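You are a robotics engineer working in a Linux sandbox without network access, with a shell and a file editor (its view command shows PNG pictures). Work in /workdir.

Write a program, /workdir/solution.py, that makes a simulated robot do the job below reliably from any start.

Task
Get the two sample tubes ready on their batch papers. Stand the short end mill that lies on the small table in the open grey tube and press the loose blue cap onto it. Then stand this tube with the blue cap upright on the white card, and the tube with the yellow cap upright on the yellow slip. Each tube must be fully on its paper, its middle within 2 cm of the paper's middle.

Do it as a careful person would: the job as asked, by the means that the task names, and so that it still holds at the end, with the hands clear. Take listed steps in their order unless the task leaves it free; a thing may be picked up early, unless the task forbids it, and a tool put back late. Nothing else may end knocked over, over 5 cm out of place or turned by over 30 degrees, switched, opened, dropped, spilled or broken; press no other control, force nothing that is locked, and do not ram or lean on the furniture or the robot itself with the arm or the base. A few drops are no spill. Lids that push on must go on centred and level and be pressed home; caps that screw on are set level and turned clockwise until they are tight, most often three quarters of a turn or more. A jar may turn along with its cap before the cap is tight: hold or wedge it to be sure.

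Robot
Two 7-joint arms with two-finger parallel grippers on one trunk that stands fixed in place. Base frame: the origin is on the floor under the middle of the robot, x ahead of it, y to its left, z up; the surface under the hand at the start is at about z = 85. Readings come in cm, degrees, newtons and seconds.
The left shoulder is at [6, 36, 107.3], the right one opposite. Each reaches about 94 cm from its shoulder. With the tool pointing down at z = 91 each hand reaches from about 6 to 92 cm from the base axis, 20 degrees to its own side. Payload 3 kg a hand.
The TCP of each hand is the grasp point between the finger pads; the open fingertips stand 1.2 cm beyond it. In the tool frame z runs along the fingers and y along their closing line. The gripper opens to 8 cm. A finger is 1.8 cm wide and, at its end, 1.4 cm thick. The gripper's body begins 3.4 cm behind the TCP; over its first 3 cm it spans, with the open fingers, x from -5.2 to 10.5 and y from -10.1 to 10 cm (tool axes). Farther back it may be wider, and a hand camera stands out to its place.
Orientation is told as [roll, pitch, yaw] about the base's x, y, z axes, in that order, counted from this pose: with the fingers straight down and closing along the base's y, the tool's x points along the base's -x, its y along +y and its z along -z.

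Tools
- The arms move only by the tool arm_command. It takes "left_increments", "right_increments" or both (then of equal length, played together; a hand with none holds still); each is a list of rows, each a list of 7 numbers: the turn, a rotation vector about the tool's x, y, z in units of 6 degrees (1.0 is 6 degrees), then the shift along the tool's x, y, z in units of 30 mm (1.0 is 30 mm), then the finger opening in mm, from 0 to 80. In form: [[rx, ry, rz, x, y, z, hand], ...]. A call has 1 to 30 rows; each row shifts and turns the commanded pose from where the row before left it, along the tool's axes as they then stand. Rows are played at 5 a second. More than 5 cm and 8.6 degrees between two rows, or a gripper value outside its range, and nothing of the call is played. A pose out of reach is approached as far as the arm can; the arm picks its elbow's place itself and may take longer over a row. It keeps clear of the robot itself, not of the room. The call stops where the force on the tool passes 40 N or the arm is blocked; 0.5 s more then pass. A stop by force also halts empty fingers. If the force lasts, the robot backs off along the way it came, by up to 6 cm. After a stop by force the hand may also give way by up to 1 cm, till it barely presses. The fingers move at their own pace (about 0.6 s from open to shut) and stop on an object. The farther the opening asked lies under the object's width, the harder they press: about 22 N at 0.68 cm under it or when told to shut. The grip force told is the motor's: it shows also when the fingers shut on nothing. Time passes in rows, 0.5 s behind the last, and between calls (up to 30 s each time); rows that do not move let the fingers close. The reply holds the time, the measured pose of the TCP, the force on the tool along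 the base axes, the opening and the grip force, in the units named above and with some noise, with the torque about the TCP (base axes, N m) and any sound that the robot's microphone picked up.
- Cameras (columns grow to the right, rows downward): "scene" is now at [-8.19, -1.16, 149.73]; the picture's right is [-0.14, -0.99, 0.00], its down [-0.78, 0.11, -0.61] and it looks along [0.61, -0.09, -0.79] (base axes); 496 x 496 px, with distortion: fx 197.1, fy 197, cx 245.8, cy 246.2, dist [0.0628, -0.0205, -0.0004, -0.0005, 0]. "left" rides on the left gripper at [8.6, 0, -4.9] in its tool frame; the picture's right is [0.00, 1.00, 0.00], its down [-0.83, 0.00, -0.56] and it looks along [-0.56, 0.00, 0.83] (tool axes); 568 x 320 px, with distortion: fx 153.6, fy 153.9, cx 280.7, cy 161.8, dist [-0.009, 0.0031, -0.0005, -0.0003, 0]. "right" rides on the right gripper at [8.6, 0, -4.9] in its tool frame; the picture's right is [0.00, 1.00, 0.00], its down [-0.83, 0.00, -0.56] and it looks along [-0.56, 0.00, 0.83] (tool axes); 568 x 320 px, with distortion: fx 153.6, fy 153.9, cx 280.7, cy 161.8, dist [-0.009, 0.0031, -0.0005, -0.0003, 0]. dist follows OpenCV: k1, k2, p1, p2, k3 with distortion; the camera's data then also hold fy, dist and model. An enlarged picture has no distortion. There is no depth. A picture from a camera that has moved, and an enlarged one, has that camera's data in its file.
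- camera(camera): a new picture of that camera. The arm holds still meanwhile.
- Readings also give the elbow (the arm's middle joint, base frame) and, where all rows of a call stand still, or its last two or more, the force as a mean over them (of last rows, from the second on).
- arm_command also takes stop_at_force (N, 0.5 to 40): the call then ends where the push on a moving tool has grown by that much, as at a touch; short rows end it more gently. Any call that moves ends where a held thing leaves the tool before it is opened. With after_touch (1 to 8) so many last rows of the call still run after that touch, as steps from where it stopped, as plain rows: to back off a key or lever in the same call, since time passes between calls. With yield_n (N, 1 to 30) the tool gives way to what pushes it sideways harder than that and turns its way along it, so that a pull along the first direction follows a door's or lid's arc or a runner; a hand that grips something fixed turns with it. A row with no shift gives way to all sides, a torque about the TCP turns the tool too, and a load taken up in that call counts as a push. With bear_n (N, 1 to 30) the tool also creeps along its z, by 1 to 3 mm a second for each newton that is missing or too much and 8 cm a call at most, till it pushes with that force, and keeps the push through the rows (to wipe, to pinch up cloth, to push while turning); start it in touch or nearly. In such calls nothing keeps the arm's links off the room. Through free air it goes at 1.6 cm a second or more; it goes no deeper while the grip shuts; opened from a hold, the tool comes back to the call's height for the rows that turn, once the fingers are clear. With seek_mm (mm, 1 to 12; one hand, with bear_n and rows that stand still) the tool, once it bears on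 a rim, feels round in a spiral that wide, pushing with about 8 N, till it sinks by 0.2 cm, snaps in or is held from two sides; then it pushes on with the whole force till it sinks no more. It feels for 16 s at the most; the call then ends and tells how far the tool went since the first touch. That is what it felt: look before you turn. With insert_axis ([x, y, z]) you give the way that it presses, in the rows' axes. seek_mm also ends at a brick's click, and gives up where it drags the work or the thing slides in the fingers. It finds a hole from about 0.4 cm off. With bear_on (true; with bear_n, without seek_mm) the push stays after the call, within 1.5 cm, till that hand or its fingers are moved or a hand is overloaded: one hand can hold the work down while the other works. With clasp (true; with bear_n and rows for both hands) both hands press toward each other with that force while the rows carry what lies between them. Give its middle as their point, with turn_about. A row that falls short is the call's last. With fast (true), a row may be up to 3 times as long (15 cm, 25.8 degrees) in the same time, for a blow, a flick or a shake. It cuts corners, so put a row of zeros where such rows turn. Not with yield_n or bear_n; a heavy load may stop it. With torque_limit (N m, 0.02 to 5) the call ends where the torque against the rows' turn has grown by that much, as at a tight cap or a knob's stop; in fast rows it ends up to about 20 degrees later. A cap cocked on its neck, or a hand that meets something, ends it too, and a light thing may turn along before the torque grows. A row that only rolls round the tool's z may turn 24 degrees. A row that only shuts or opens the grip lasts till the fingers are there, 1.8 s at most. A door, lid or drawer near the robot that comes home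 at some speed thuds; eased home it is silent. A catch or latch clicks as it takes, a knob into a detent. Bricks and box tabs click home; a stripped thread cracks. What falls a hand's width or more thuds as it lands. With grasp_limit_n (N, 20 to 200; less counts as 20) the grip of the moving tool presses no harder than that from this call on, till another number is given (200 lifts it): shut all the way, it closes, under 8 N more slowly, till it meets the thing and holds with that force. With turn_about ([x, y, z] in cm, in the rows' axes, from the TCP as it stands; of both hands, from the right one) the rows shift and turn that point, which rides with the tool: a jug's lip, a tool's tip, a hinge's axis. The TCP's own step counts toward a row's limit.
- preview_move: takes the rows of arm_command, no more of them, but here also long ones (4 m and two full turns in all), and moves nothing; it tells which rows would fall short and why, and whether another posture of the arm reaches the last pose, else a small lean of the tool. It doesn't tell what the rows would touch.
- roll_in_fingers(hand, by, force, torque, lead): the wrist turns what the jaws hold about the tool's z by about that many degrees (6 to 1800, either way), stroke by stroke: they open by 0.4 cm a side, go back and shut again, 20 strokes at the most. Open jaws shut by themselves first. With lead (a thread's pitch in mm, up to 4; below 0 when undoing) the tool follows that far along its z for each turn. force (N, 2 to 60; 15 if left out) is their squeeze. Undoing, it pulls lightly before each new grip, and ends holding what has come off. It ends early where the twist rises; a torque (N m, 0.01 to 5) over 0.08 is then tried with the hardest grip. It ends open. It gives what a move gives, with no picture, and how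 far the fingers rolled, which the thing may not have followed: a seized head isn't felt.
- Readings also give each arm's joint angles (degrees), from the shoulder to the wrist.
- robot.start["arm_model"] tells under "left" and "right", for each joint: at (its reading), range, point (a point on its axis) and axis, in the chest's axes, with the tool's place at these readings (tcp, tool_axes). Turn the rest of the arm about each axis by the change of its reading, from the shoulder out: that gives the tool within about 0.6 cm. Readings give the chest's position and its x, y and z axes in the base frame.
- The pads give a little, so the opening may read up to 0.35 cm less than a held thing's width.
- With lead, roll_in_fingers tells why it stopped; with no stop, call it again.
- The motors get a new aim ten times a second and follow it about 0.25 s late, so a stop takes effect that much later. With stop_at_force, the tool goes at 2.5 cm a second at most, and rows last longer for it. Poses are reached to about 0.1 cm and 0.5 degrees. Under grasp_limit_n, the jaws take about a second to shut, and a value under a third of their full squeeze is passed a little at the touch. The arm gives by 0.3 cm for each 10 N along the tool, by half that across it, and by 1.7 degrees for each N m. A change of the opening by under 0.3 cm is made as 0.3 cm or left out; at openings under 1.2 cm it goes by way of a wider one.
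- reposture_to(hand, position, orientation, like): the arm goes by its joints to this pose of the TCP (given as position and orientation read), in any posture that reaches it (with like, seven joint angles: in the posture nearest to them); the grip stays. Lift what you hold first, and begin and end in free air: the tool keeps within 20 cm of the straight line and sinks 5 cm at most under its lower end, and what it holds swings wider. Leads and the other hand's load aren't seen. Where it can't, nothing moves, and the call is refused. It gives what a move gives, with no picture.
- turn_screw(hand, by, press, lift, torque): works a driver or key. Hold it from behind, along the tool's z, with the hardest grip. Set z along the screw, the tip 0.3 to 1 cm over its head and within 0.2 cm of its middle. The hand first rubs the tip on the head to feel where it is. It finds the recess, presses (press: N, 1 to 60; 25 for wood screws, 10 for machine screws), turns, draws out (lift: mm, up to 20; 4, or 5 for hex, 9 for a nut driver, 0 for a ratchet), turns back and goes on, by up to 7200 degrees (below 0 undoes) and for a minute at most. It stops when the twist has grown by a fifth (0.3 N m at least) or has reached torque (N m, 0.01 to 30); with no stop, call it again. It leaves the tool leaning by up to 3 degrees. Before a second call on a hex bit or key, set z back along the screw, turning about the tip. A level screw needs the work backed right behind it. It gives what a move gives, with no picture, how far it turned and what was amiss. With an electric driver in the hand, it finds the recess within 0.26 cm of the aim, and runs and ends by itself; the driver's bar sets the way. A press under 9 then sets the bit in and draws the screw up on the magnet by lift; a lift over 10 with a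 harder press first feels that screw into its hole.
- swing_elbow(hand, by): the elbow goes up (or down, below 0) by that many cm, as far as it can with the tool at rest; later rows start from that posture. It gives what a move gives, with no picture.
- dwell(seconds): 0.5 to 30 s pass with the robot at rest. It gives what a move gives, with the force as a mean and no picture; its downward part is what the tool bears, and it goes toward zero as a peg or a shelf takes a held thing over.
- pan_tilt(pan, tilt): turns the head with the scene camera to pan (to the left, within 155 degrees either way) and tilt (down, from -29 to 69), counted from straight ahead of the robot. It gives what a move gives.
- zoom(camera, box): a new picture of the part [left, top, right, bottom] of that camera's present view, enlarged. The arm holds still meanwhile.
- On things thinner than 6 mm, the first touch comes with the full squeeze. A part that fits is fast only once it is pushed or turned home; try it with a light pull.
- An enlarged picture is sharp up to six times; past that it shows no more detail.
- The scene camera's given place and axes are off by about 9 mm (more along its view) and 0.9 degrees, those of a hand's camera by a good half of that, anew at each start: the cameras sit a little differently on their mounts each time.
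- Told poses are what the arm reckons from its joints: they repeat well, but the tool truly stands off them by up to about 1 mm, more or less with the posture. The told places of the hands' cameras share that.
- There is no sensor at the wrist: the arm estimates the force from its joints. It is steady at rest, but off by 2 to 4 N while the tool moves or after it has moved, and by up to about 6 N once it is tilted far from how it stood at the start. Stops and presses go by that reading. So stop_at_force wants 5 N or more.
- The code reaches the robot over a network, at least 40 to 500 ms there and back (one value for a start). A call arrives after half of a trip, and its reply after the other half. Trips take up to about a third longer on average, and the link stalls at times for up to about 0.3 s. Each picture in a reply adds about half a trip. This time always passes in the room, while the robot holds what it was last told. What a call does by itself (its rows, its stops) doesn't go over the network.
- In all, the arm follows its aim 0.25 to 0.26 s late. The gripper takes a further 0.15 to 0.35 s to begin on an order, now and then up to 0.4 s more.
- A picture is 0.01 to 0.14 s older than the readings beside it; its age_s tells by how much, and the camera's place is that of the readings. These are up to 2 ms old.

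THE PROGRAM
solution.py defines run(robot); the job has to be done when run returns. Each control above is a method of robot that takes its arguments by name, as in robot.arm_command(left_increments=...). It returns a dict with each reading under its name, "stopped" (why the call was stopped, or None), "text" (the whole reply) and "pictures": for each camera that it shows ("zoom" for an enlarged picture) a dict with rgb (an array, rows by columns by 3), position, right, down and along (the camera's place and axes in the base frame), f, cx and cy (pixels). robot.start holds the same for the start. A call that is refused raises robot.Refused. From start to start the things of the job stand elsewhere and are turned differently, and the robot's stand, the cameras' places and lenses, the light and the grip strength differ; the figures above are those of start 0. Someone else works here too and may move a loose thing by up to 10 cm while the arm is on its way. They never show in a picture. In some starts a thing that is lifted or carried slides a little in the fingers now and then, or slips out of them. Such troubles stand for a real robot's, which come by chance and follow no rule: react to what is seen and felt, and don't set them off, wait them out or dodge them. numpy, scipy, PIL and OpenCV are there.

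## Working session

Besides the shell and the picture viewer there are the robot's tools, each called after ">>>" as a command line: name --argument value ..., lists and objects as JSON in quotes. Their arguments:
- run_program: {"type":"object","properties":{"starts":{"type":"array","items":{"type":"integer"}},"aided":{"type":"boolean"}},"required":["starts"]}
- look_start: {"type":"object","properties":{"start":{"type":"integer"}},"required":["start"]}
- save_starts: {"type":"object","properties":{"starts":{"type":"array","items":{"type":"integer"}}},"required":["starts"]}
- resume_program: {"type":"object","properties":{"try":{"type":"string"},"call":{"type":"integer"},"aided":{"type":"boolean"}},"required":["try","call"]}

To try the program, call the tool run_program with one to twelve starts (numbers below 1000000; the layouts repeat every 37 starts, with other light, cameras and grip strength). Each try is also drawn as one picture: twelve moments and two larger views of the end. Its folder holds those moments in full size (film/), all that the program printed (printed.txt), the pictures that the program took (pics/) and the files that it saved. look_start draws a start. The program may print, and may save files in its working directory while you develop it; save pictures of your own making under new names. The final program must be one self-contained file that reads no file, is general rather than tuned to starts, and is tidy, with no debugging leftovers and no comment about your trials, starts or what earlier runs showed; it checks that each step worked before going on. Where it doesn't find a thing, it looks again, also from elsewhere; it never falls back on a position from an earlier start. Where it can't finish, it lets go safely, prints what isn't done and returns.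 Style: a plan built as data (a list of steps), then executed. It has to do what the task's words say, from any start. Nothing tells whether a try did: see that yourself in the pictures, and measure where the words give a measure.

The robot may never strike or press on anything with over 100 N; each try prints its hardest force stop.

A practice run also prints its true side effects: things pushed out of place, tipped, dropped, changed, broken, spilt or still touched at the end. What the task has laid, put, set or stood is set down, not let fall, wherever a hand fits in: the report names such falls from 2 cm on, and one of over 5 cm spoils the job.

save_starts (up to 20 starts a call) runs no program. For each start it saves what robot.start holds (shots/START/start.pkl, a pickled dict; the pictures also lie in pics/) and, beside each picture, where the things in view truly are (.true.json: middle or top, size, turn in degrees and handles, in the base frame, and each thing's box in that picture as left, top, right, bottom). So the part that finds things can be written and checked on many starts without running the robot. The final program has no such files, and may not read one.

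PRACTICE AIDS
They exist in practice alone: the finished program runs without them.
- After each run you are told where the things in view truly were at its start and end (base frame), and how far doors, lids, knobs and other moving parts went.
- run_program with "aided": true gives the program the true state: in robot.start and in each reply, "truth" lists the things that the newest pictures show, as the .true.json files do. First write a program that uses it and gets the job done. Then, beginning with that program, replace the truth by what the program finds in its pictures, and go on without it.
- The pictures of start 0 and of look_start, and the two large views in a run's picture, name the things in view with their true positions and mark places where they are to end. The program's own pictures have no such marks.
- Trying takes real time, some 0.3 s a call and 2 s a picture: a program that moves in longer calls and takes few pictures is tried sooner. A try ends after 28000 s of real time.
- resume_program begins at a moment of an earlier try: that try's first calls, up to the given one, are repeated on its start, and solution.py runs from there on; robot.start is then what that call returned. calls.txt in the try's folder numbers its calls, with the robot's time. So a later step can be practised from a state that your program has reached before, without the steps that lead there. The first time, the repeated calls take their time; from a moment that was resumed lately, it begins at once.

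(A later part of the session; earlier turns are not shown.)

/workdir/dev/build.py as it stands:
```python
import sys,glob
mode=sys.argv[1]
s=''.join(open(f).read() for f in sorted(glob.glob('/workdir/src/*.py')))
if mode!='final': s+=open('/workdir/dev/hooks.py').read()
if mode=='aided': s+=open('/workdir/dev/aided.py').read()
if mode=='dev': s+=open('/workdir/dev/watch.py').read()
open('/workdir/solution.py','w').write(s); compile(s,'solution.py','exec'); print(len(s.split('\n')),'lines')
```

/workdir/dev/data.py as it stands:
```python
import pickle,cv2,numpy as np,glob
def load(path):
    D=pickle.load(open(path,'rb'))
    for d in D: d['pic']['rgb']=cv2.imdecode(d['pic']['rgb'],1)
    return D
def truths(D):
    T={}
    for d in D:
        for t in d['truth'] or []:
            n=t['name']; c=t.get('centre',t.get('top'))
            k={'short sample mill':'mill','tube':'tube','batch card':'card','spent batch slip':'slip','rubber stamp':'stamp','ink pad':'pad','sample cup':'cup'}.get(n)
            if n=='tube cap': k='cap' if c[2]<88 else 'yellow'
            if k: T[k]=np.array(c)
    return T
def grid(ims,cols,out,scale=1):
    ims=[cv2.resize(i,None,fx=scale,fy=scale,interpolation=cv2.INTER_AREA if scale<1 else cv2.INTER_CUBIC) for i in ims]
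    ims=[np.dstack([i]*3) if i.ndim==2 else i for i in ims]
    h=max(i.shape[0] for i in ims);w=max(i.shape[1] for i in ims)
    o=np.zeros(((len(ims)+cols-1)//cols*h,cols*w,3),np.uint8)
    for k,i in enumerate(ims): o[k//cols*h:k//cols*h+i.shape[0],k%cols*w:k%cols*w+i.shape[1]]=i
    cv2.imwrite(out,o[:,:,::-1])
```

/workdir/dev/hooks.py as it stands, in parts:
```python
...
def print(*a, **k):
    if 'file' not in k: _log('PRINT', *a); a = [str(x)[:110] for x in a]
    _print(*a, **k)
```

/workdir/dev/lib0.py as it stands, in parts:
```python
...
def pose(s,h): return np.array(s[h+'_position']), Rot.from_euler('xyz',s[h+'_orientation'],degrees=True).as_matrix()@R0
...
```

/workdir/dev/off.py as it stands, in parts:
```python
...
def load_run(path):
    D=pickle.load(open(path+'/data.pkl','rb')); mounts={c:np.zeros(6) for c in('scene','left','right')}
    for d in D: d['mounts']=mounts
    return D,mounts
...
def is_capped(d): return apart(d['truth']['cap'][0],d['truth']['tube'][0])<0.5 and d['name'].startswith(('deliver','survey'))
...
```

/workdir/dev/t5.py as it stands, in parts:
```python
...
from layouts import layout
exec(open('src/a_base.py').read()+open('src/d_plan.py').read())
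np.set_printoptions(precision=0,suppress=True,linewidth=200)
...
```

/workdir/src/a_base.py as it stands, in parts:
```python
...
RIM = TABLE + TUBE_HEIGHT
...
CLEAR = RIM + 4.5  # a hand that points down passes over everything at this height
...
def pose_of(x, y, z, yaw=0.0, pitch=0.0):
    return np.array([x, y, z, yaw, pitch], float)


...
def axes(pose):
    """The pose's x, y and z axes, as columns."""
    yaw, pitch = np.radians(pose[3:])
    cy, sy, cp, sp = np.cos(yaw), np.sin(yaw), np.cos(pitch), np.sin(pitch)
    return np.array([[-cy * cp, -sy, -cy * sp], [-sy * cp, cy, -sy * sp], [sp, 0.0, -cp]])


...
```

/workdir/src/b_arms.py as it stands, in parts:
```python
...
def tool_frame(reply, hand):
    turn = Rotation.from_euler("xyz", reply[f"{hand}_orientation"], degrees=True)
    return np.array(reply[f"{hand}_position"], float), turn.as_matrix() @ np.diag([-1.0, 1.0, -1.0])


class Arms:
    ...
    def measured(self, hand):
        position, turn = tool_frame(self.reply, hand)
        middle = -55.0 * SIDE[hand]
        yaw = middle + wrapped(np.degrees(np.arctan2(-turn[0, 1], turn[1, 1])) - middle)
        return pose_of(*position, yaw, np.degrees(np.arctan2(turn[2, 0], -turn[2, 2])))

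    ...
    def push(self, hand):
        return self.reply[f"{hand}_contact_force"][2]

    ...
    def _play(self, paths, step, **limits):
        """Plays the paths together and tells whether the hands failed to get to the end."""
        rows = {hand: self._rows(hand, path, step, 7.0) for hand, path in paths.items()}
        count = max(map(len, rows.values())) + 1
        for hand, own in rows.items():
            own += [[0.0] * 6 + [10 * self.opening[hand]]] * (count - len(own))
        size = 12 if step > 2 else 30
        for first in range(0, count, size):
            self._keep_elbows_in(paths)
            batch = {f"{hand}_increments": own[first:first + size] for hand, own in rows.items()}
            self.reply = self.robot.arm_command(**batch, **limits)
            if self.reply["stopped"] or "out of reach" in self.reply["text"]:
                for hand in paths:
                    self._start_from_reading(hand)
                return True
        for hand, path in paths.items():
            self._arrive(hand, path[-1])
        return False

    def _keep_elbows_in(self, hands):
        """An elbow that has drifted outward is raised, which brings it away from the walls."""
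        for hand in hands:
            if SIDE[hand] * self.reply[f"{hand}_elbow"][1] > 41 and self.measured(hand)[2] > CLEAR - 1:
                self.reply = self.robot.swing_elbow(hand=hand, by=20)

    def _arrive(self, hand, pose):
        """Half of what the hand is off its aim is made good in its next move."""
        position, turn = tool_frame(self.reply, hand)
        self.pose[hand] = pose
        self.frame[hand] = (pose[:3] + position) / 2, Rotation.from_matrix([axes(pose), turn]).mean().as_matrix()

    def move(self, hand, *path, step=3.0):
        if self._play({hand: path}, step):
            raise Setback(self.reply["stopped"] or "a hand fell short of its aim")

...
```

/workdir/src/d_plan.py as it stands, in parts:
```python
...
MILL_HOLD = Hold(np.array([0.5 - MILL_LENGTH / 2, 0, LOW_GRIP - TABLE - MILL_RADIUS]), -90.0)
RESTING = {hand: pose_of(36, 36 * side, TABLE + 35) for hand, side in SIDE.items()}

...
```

>>> run_program --starts '[1,4]' --aided true

```text
start 1: the program ran to its end; ended at 273 s after 190 calls; force stops 0; side effects: none; picture: runs/011_start1/film.png
truly, at the start (base frame, cm): short sample mill middle [56.5, -3.0, 85.5], turned 90.0 degrees; tube top [57.5, -17.6, 85.4], turned -2.0 degrees; short tool tube middle [57.5, -17.6, 89.7], turned -2.0 degrees; batch card middle [68.0, -34.0, 85.0], turned 90.0 degrees; short tool tube middle [38.4, 16.5, 89.7], turned -109.0 degrees; spent batch slip middle [66.0, 10.0, 85.0], its own corners [[69.8, 3.7, 85.0], [69.8, 16.4, 85.0], [62.2, 16.4, 85.0], [62.2, 3.7, 85.0]], 100% lying open; tube cap middle [38.4, 16.5, 94.0], turned -109.0 degrees; rubber stamp middle [50.0, -37.0, 88.9], turned 90.0 degrees; tube cap middle [54.0, -24.0, 85.7],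 turned 90.0 degrees; ink pad middle [33.0, -32.0, 85.8], turned 90.0 degrees; sample cup middle [30.0, -10.0, 88.0], turned 90.0 degrees
truly, at the end (base frame, cm): short sample mill middle [68.1, -34.1, 89.9], turned -14.0 degrees; tube top [68.0, -34.0, 85.4], turned -2.0 degrees; short tool tube middle [68.0, -34.0, 89.7], turned -2.0 degrees; batch card middle [68.0, -34.0, 85.0], turned 90.0 degrees; short tool tube middle [66.0, 10.2, 89.7], turned -110.0 degrees; spent batch slip middle [66.0, 10.0, 85.0], its own corners [[69.8, 3.7, 85.0], [69.8, 16.4, 85.0], [62.2, 16.4, 85.0], [62.2, 3.7, 85.0]], 100% lying open; tube cap middle [66.0, 10.2, 94.0], turned -110.0 degrees; rubber stamp middle [50.0, -37.0, 88.9], turned 90.0 degrees; tube cap middle [68.0, -34.0, 94.1], turned 30.0 degrees; ink pad middle [33.0, -32.0, 85.8], turned 90.0 degrees
all steps done

start 4: the program ran to its end; ended at 219 s after 151 calls; force stops 0; side effects: none; picture: runs/011_start4/film.png
truly, at the start (base frame, cm): short sample mill middle [53.5, -7.0, 85.5], turned -90.0 degrees; tube top [35.1, 19.7, 85.4], turned 2.0 degrees; short tool tube middle [35.1, 19.7, 89.7], turned 2.0 degrees; batch card middle [42.0, 24.0, 85.0], turned -90.0 degrees; short tool tube middle [49.7, -30.4, 89.7], turned 153.0 degrees; spent batch slip middle [44.0, -20.0, 85.0], its own corners [[40.2, -13.7, 85.0], [40.2, -26.4, 85.0], [47.8, -26.4, 85.0], [47.8, -13.7, 85.0]], 100% lying open; tube cap middle [49.7, -30.4, 94.0], turned 153.0 degrees; rubber stamp middle [60.0, 27.0, 88.9], turned -90.0 degrees; tube cap middle [56.0, 14.0, 85.7], turned -90.0 degrees; ink pad middle [77.0, 22.0, 85.8], turned -90.0 degrees; emergency stop middle [45.3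, 62.0, 113.0], slid to -0.0 (shut 0.0, open 0.8); sample cup middle [80.0, 0.0, 88.0], turned -90.0 degrees; park key middle [47.7, 66.0, 105.0], slid to -0.0 (shut 0.0, open 0.4)
truly, at the end (base frame, cm): short sample mill middle [42.2, 24.1, 89.9], turned -34.0 degrees; tube top [42.0, 24.0, 85.4], turned 1.0 degrees; short tool tube middle [42.0, 24.0, 89.7], turned 1.0 degrees; batch card middle [42.0, 24.0, 85.0], turned -90.0 degrees; short tool tube middle [44.0, -20.0, 89.7], turned 153.0 degrees; spent batch slip middle [44.0, -20.0, 85.0], its own corners [[40.2, -13.6, 85.0], [40.2, -26.3, 85.0], [47.8, -26.4, 85.0], [47.8, -13.7, 85.0]], 100% lying open; tube cap middle [44.0, -20.0, 94.0], turned 153.0 degrees; tube cap middle [42.0, 24.0, 94.1], turned -75.0 degrees; rubber stamp middle [60.0, 27.0, 88.9], turned -90.0 degrees; emergency stop middle [45.3, 62.0, 113.0], slid to -0.0 (shut 0.0, open 0.8); ink pad middle [77.0, 22.0, 85.8], turned -90.0 degrees; park key middle [47.7, 66.0, 105.0], slid to -0.0 (shut 0.0, open 0.4)
truly, parts that move: emergency stop slides from 0 (shut) to 8 (open) mm: -0 at the start, -0 to -0 on the way, -0 at the end; park key slides from 0 (shut) to 4 (open) mm: -0 at the start, -0 to -0 on the way, -0 at the end; clamp switch turns from 0 (shut) to 60 (open) degrees: 0 at the start, 0 to 0 on the way, 0 at the end
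all steps done
```

```bash
cd /workdir && for r in runs/011_start1 runs/011_start4; do echo == $r; grep -E "FIT|FIND|TWO|SWING|PRINT|PREVIEW" $r/log.txt | cut -c1-170 | sed 's/  */ /g'; grep -oE " e-?[0-9]+" $r/log.txt | tr -d ' e-' | sort -n | tail -1; done; grep -E "find_seat|press" runs/011_start1/log.txt | cut -c1-230 | sed 's/  */ /g'
```

```text
== runs/011_start1
[ 26 31.4] SWING left [9.19, 43.2, 139.0] [50.02, 17.77, 117.05] 
[ 28 35.7] SWING left [-8.4, 43.81, 135.48] [38.18, 33.16, 119.55] 
[ 31 38.5] SWING right [2.09, -41.3, 139.3] [50.05, -38.25, 117.09] 
[ 33 41.3] FIT examine:tube sup 0.80 moved [-0.25 -0.05 0. 0. 0. ] err [-0.19 0.09 0. ] tilt 0
[ 36 46.2] FIT examine:tube sup 0.76 moved [-0.02 -0.04 0. 0. 0. ] err [-0.2 0.05 0. ] tilt 0
[ 40 50.9] FIT check_hold:tube sup 0.72 moved [-0.01 0.03 -0.04 0. -0.66] err [-0.16 0.08 0.05] tilt 1
[ 42 53.0] FIT check_hold:tube sup 0.79 moved [-0.02 0.03 -0.04 0. -0.43] err [-0.22 0.05 -0.03] tilt 0
[ 47 60.5] SWING left [-11.12, 42.81, 134.3] [36.04, 36.0, 120.01] 
[ 49 64.5] SWING left [4.02, 41.1, 139.49] [47.61, 20.9, 117.52] 
[ 50 65.4] SWING right [1.69, -41.2, 139.3] [49.67, -37.76, 116.97] 
[ 56 71.0] SWING right [1.69, -41.2, 139.3] [49.67, -37.76, 116.97] 
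[ 62 80.0] FIND mill [ 56.5 -2.75 85.5 0. -90. ] 0.91 err [0. 0.25 0. ] tilt 90
[ 63 80.0] FIT examine:mill sup 0.67 moved [ 0.05 -0.29 0. 0.32 0. ] err [0.03 0.15 0. ] tilt 90
[ 66 87.8] FIT examine:mill sup 0.55 moved [0.03 0.01 0. 0.25 0. ] err [0.05 0.16 0. ] tilt 90
[ 72 95.5] FIT check_hold:mill sup 0.62 moved [-0.18 0.11 -0.04 0. 0.52] err [-0.02 0.23 -0.01] tilt 90
[ 77 106.4] FIT examine:tube sup 0.75 moved [ 0.07 -0.07 0. 0. 0. ] err [0.17 0.04 0. ] tilt 0
[ 80 110.9] FIT check_hold:mill sup 0.82 moved [ 0.12 -0.07 -0.22 0. 0.5 ] err [ 0.16 0.02 -0.18] tilt 0
[ 86 126.8] SWING right [-0.2, -41.41, 138.9] [47.66, -37.48, 117.46] 
[ 92 134.8] SWING left [7.19, 40.59, 139.61] [49.74, 18.21, 117.03] 
[ 94 138.9] SWING left [-8.9, 41.59, 135.81] [38.19, 33.3, 119.62] 
[ 97 141.4] SWING right [1.89, -41.31, 139.28] [49.75, -37.72, 117.01] 
[ 99 144.5] FIT examine:cap sup 0.99 moved [-0.21 -0.06 0. 0. 0. ] err [-0.16 0.13 0. ] tilt 0
[102 149.2] FIT examine:cap sup 1.00 moved [-0. 0. 0. 0. 0.] err [-0.16 0.13 0. ] tilt 0
[102 149.2] TWO cap err [-0.19 0.07 0. ] tilt 0
[105 156.6] FIT examine:cap sup 1.00 moved [ 0.02 -0.04 0. 0. 0. ] err [-0.14 0.09 0. ] tilt 0
[111 163.9] FIT check_hold:cap sup 0.85 moved [-0.05 -0.03 -0.03 0. 0.34] err [-0.16 0.12 -0.08] tilt 0
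[116 172.9] FIT examine:tube sup 0.71 moved [-0.18 -0.04 0. 0. 0. ] err [-0.13 0.14 0. ] tilt 0
[119 177.6] FIT examine:tube sup 0.78 moved [-0.04 -0.08 0. 0. 0. ] err [-0.16 0.06 0. ] tilt 0
[119 177.6] TWO tube err [-0.02 0.13 0. ] tilt 0
[120 177.6] FIT check_hold:cap sup 0.85 moved [-0.05 0.03 -0.1 0. 0.37] err [-0.13 0.09 -0.13] tilt 0
[139 207.1] SWING left [-8.99, 41.63, 135.68] [38.16, 33.21, 119.52] 
[143 211.4] FIT examine:tube sup 0.94 moved [-0.3 -0.08 0. 0. 0. ] err [-0.21 0.13 0. ] tilt 0
[146 216.4] FIT examine:tube sup 0.95 moved [-0. -0.02 0. 0. 0. ] err [-0.21 0.12 0. ] tilt 0
[150 221.1] FIT check_hold:tube sup 0.94 moved [-0.04 0.01 -0.01 0. 0.47] err [-0.15 0.12 -0.04] tilt 0
[153 225.5] FIT check_hold:tube sup 0.89 moved [-0.06 0.03 -0.01 0. 0.66] err [-0.13 0.13 0.01] tilt 0
[154 225.5] FIT examine:card sup 0.88 moved [-0.04 0.01 0. 0.13 0. ] err [-0.16 0.15 0. ] tilt 0
[169 246.8] FIT examine:yellow sup 1.00 moved [-0.22 -0.22 0. 0. 0. ] err [0.08 0.09 0. ] tilt 0
[172 251.8] FIT examine:yellow sup 0.93 moved [-0.02 -0.05 0. 0. 0. ] err [0.06 0.04 0. ] tilt 0
[176 256.5] FIT check_hold:yellow sup 0.96 moved [ 0.05 0.05 -0.03 0. 0.49] err [0.08 0.11 0.02] tilt 0
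[179 260.8] FIT check_hold:yellow sup 0.81 moved [ 0.07 0.05 -0.01 0. 0.2 ] err [0.05 0.07 0.01] tilt 0
[180 260.8] FIT examine:slip sup 0.90 moved [-0.02 0.01 0. 0.26 0. ] err [0.04 0.18 0. ] tilt None
[190 272.1] PRINT all steps done
50
== runs/011_start4
[ 31 39.5] FIND mill [ 53.75 -7. 85.5 0. -90. ] 0.87 err [0.25 0. 0. ] tilt 90
[ 32 39.5] FIT examine:mill sup 0.59 moved [ 0.16 0.03 0. -0.43 0. ] err [0.15 0.08 0. ] tilt 90
[ 35 47.3] FIT examine:mill sup 0.59 moved [-0.11 0.02 0. 0.21 0. ] err [0.04 0.1 0. ] tilt 90
[ 41 54.8] FIT check_hold:mill sup 0.60 moved [ 0.27 0.05 -0.02 0. 0.28] err [ 0.29 0.08 -0.13] tilt 90
[ 44 60.5] FIT examine:tube sup 0.90 moved [0.06 0.13 0. 0. 0. ] err [0.09 0.09 0. ] tilt 0
[ 47 64.9] FIT check_hold:mill sup 0.82 moved [ 0.03 -0.06 0.12 0. 0.51] err [-0.05 -0.04 -0.16] tilt 0
[ 59 90.1] SWING left [-8.01, 42.0, 136.18] [39.28, 34.82, 119.54] 
[ 64 96.8] FIT examine:cap sup 1.00 moved [-0.03 0.01 0. 0. 0. ] err [-0.01 0.04 0. ] tilt 0
[ 67 101.7] FIT examine:cap sup 1.00 moved [-0.01 0.02 0. 0. 0. ] err [-0.02 0.06 0. ] tilt 0
[ 67 101.7] TWO cap err [-0.03 0.04 0. ] tilt 0
[ 70 108.5] FIT examine:cap sup 1.00 moved [ 0. -0.02 0. 0. 0. ] err [-0.03 0.03 0. ] tilt 0
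[ 76 116.4] FIT check_hold:cap sup 0.87 moved [-0.05 0.01 -0.1 0. 1.15] err [-0.07 0.01 -0.03] tilt 0
[ 81 125.4] FIT examine:tube sup 0.87 moved [-0.02 0.12 0. 0. 0. ] err [-0.02 0.06 0. ] tilt 0
[ 84 130.1] FIT examine:tube sup 0.91 moved [ 0.03 -0.06 0. 0. 0. ] err [0. 0. 0.] tilt 0
[ 84 130.1] TWO tube err [-0.05 -0.02 0. ] tilt 0
[ 85 130.1] FIT check_hold:cap sup 0.87 moved [-0.02 0. -0.05 0. 1.1 ] err [-0.03 0.02 0.04] tilt 0
[106 160.9] FIT examine:tube sup 0.93 moved [0.17 0.13 0. 0. 0. ] err [0.12 0.13 0. ] tilt 0
[109 165.5] FIT examine:tube sup 0.95 moved [-0.01 0.02 0. 0. 0. ] err [0.11 0.15 0. ] tilt 0
[113 170.4] FIT check_hold:tube sup 0.81 moved [ 0.04 0.12 -0.05 0. 0.66] err [ 0.2 0.2 -0.08] tilt 1
[115 172.5] FIT check_hold:tube sup 0.81 moved [ 0.04 0.14 -0.03 0. 0.94] err [ 0.13 0.14 -0.02] tilt 1
[116 172.5] FIT examine:card sup 0.80 moved [0.05 0.04 0. 0.18 0. ] err [0.13 0.1 0. ] tilt 0
[131 194.3] FIT examine:yellow sup 0.93 moved [0.01 0.02 0. 0. 0. ] err [0.01 0.07 0. ] tilt 0
[134 199.3] FIT examine:yellow sup 0.85 moved [ 0.01 -0.05 0. 0. 0. ] err [0.02 0.01 0. ] tilt 0
[138 204.3] FIT check_hold:yellow sup 0.76 moved [-0.02 0.02 -0.04 0. 0.07] err [-0.04 0.01 0.03] tilt 0
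[140 206.7] FIT check_hold:yellow sup 0.83 moved [-0.03 0.03 0.01 0. 0.05] err [-0.04 0.01 0.02] tilt 0
[141 206.7] FIT examine:slip sup 0.89 moved [ 0.01 -0.03 0. -0.03 0. ] err [-0.01 0.03 0. ] tilt None
[151 217.8] PRINT all steps done
42
[121 179.5] close_tube/find_seat r [ 51.08 -11.9 96.59] [ 0. -0. 60.] F [-2.2, -1.1, 1.3] w 3.15 32.7 e-32 cap[ 51.2 -12. 96. ]t0
[122 180.5] close_tube/find_seat r [ 51.1 -11.89 96.19] [ 0. -0. 60.] F [-3.1, -0.9, 1.0] w 3.15 32.9 e-31 cap[ 51.2 -12. 95.6]t0
[123 182.6] close_tube/find_seat r [ 51.15 -11.84 95.66] [-0. 0. 60.] F [-0.2, -1.1, 2.6] w 3.15 32.7 e-31 ["stopped in row 7 (right hand): the force on the tool changed by as much as was asked; the commanded pose now lies o
[124 183.8] close_tube/find_seat r [ 51.15 -11.84 96.16] [ 0. -0. 60.] F [0.0, -1.2, -2.2] w 3.15 33.5 e-32 cap[ 51.2 -12. 95.6]t0
[125 186.6] close_tube/find_seat r [ 51.17 -11.84 95.02] [ 0. -0. 60.] F [0.8, -0.7, 1.6] w 3.15 33.4 e-31 cap[ 51.2 -12. 94.5]t0
[126 188.2] close_tube/press r [ 51.22 -11.83 94.68] [ 0. -0. 60.] F [-1.0, -1.1, 7.6] w 3.15 32.8 e-31 cap[ 51.3 -12. 94.1]t0
[127 189.5] close_tube/press r [ 51.21 -11.83 94.66] [-0. -0. 60.] F [-0.9, -0.9, 13.4] w 3.15 33.2 e-31 
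[128 190.5] close_tube/press r [ 51.22 -11.77 94.57] [-0. -0. 60.] F [-2.5, -2.3, 21.4] w 3.15 33.4 e-31 ['heard: snap'] cap[ 51.3 -11.9 94. ]t0
[129 192.0] close_tube/press r [ 51.17 -11.77 94.57] [-0. -0. 60.] F [0.3, -1.6, 15.3] w 3.15 33.0 e-31 
```

```bash
cd /workdir && python3 - <<'EOF'
exec(open('dev/off.py').read())
for r in sorted(glob.glob('runs/01[01]_*')):
    D,m=load_run(r); z=[(d['truth']['cap'][0][2],d['truth']['ycap'][0][2]) for d in D if d['name']=='survey/table_views' and is_capped(d)]
    print(r[5:],[f'{a}/{b}' for a,b in z[::4]],end='; ')
EOF
echo; grep -E " e-?(4[5-9]|5[0-9])" runs/011_start1/log.txt | cut -c1-150 | sed 's/  */ /g'; grep SURVEY runs/011_start1/log.txt | sed 's/  */ /g' | cut -c1-330
```

```text
010_start1 []; 010_start10 ['94.0/94.0', '94.1/94.0', '94.1/94.0']; 010_start13 []; 010_start16 ['94.0/94.0', '94.1/94.0', '94.1/94.0']; 010_start18 ['94.0/94.0', '94.1/94.0', '94.1/94.0']; 010_start2 ['94.0/94.0', '94.1/94.0', '94.1/94.0']; 010_start3 ['94.0/94.0', '94.1/94.0', '94.1/94.0']; 010_start4 ['94.0/94.0', '94.1/94.0', '94.1/94.0']; 010_start5 ['94.0/94.0', '94.1/94.0', '94.1/94.0']; 010_start6 ['94.0/94.0', '94.1/94.0', '94.1/94.0']; 010_start7 ['94.0/94.0', '94.1/94.0', '94.1/94.0']; 010_start9 ['94.0/94.0', '94.1/94.0', '94.1/94.0']; 011_start1 ['94.0/94.0', '94.1/94.0', '94.1/94.0']; 011_start4 ['94.0/94.0', '94.1/94.0', '94.1/94.0']; 
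[ 21 26.9] survey/table_views l [ 50.02 17.79 117.06] [ 0. 0. -90.] F [-0.7, -0.7, 0.8] w 8.01 0.0 e45 
[ 27 34.5] fill/carry/choose l [ 38.21 33.17 119.5 ] [ -0. -0. -14.] F [-2.2, -1.0, 1.3] w 8.01 0.0 e50 
[ 87 129.8] survey/table_views l [ 49.74 18.23 116.97] [ 0. -0. -90.] F [-1.1, -1.9, 0.7] w 8.01 0.2 e48 
[ 93 137.8] close_tube/choose l [ 38.17 33.28 119.62] [ 0. 0. -14.] F [-1.3, 0.1, 0.6] w 8.01 0.1 e45 
[ 25 26.9] SURVEY None table[49.8 -9.8 0. ]0.42 card[ 67.9 -33.9 89.6]0.85 slip[66.1 10.2 89.9]0.95 pad[ 33. -31.8 0. ]0.76 stamp[ 50. -37. 0.]0.62 cup[30. -9.8 0. ]0.73 yellow[38.7 16.8 0. ]0.62 tube[ 57.6 -17.5 0. ]0.56 cap[ 54.1 -23.8 0. ]0.92 mill[ 56.5 -2.6 180.4]0.80
[ 55 66.8] SURVEY None table[49.8 -9.8 0. ]0.43 card[ 67.9 -33.9 89.8]0.86 slip[66.1 10.2 89.9]0.95 pad[ 33. -31.8 0. ]0.76 stamp[ 50. -37. 0.]0.63 cup[ 30.2 -10. 0. ]0.74 yellow[38.7 16.8 0. ]0.62 tube[ 51.3 -11.8 0. ]0.59 cap[ 54. -23.8 0. ]0.84 mill[ 56.5 -2.6 179.8]0.69
[ 91 129.8] SURVEY mill table[49.8 -9.8 0. ]0.43 card[ 67.9 -33.9 89.8]0.86 slip[66.1 10.2 89.9]0.95 pad[ 33. -31.8 0. ]0.76 stamp[ 50. -37. 0.]0.62 cup[ 30.2 -10. 0. ]0.73 yellow[38.7 16.8 0. ]0.61 tube[ 51.3 -11.8 0. ]0.56 cap[ 54. -23.8 0. ]0.82 mill[ 47.5 -33.5 170. ]0.24
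[137 199.9] SURVEY cap table[49.8 -9.8 0. ]0.44 card[ 67.9 -33.9 89.8]0.86 slip[66.1 10.2 89.8]0.95 pad[ 33. -31.8 0. ]0.77 stamp[ 50. -37. 0.]0.63 cup[ 30. -10. 0.]0.74 yellow[38.7 16.8 0. ]0.62 tube[ 51.4 -11.8 0. ]0.59 cap[ 60.5 -13.8 0. ]0.17 mill[ 47.5 -33.5 170. ]0.25
[164 236.7] SURVEY cap table[49.8 -9.8 0. ]0.45 card[ 67.9 -33.9 89.8]0.59 slip[66.1 10.2 89.8]0.95 pad[ 33. -31.8 0. ]0.77 stamp[ 50. -37. 0.]0.62 cup[30. -9.8 0. ]0.73 yellow[38.7 16.8 0. ]0.61 tube[ 68. -33.9 0. ]0.52 cap[ 72.5 -31. 0. ]0.15 mill[ 47.8 -33.2 160. ]0.24
[190 272.1] SURVEY cap table[49.8 -9.8 0. ]0.46 card[ 67.9 -33.9 89.8]0.59 slip[66.1 10.2 89.7]0.70 pad[ 33. -31.8 0. ]0.76 stamp[ 50. -37. 0.]0.62 cup[30. -9.8 0. ]0.72 yellow[66.2 10.3 0. ]0.45 tube[ 68. -33.9 0. ]0.52 cap[ 72.5 -31. 0. ]0.15 mill[ 47.5 -33.5 170. ]0.25
```

```bash
cd /workdir && python3 - <<'EOF'
def sub(p,a,b,n=1):
    s=open(p).read(); assert s.count(a)>=1,(p,a); open(p,'w').write(s.replace(a,b) if n==0 else s.replace(a,b,n))
p='src/b_arms.py'
sub(p,'size = 12 if step > 2 else 30','size = int(min(30, 32 / step))')
sub(p,'self.measured(hand)[2] > CLEAR - 1','self.measured(hand)[2] > RIM + 2')
sub(p,'''        """Half of what the hand is off its aim is made good in its next move."""
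        position, turn = tool_frame(self.reply, hand)
''','''        """Half of what a free hand is off its aim is made good in its next move."""
        position, turn = tool_frame(self.reply, hand) if self.push(hand) < 6 else (pose[:3], axes(pose))
''')
sub('src/d_plan.py','pose_of(36, 36 * side','pose_of(40, 35 * side')
EOF
cat > dev/sum.py <<'EOF'
import sys,glob,re
for r in sorted(glob.glob(f'runs/{sys.argv[1]}_*')):
    L=open(r+'/log.txt').read().split('\n'); T='\n'.join(L)
    el=max(abs(int(x)) for x in re.findall(r' e(-?\d+) ',T))
    sup={}
    for k,s in re.findall(r'FIT (\S+) sup ([\d.]+)',T): sup[k]=min(sup.get(k,1),float(s))
    lo=min(sup.items(),key=lambda a:a[1]) if sup else None
    tries=sum('find_seat' in l and 'stopped in row' in l for l in L)
    fm=re.findall(r'FIND mill.*\] ([\d.]+)',T)
    print(r[9:],'elb',el,'minsup',lo,'capmiss',tries,'millmatch',[x[:4] for x in fm],'surveys',T.count('SURVEY'),'!!' if '!!' in T else '', 'PREV' if 'PREVIEW' in T else '')
EOF
python3 dev/build.py dev
```

```text
1292 lines
```

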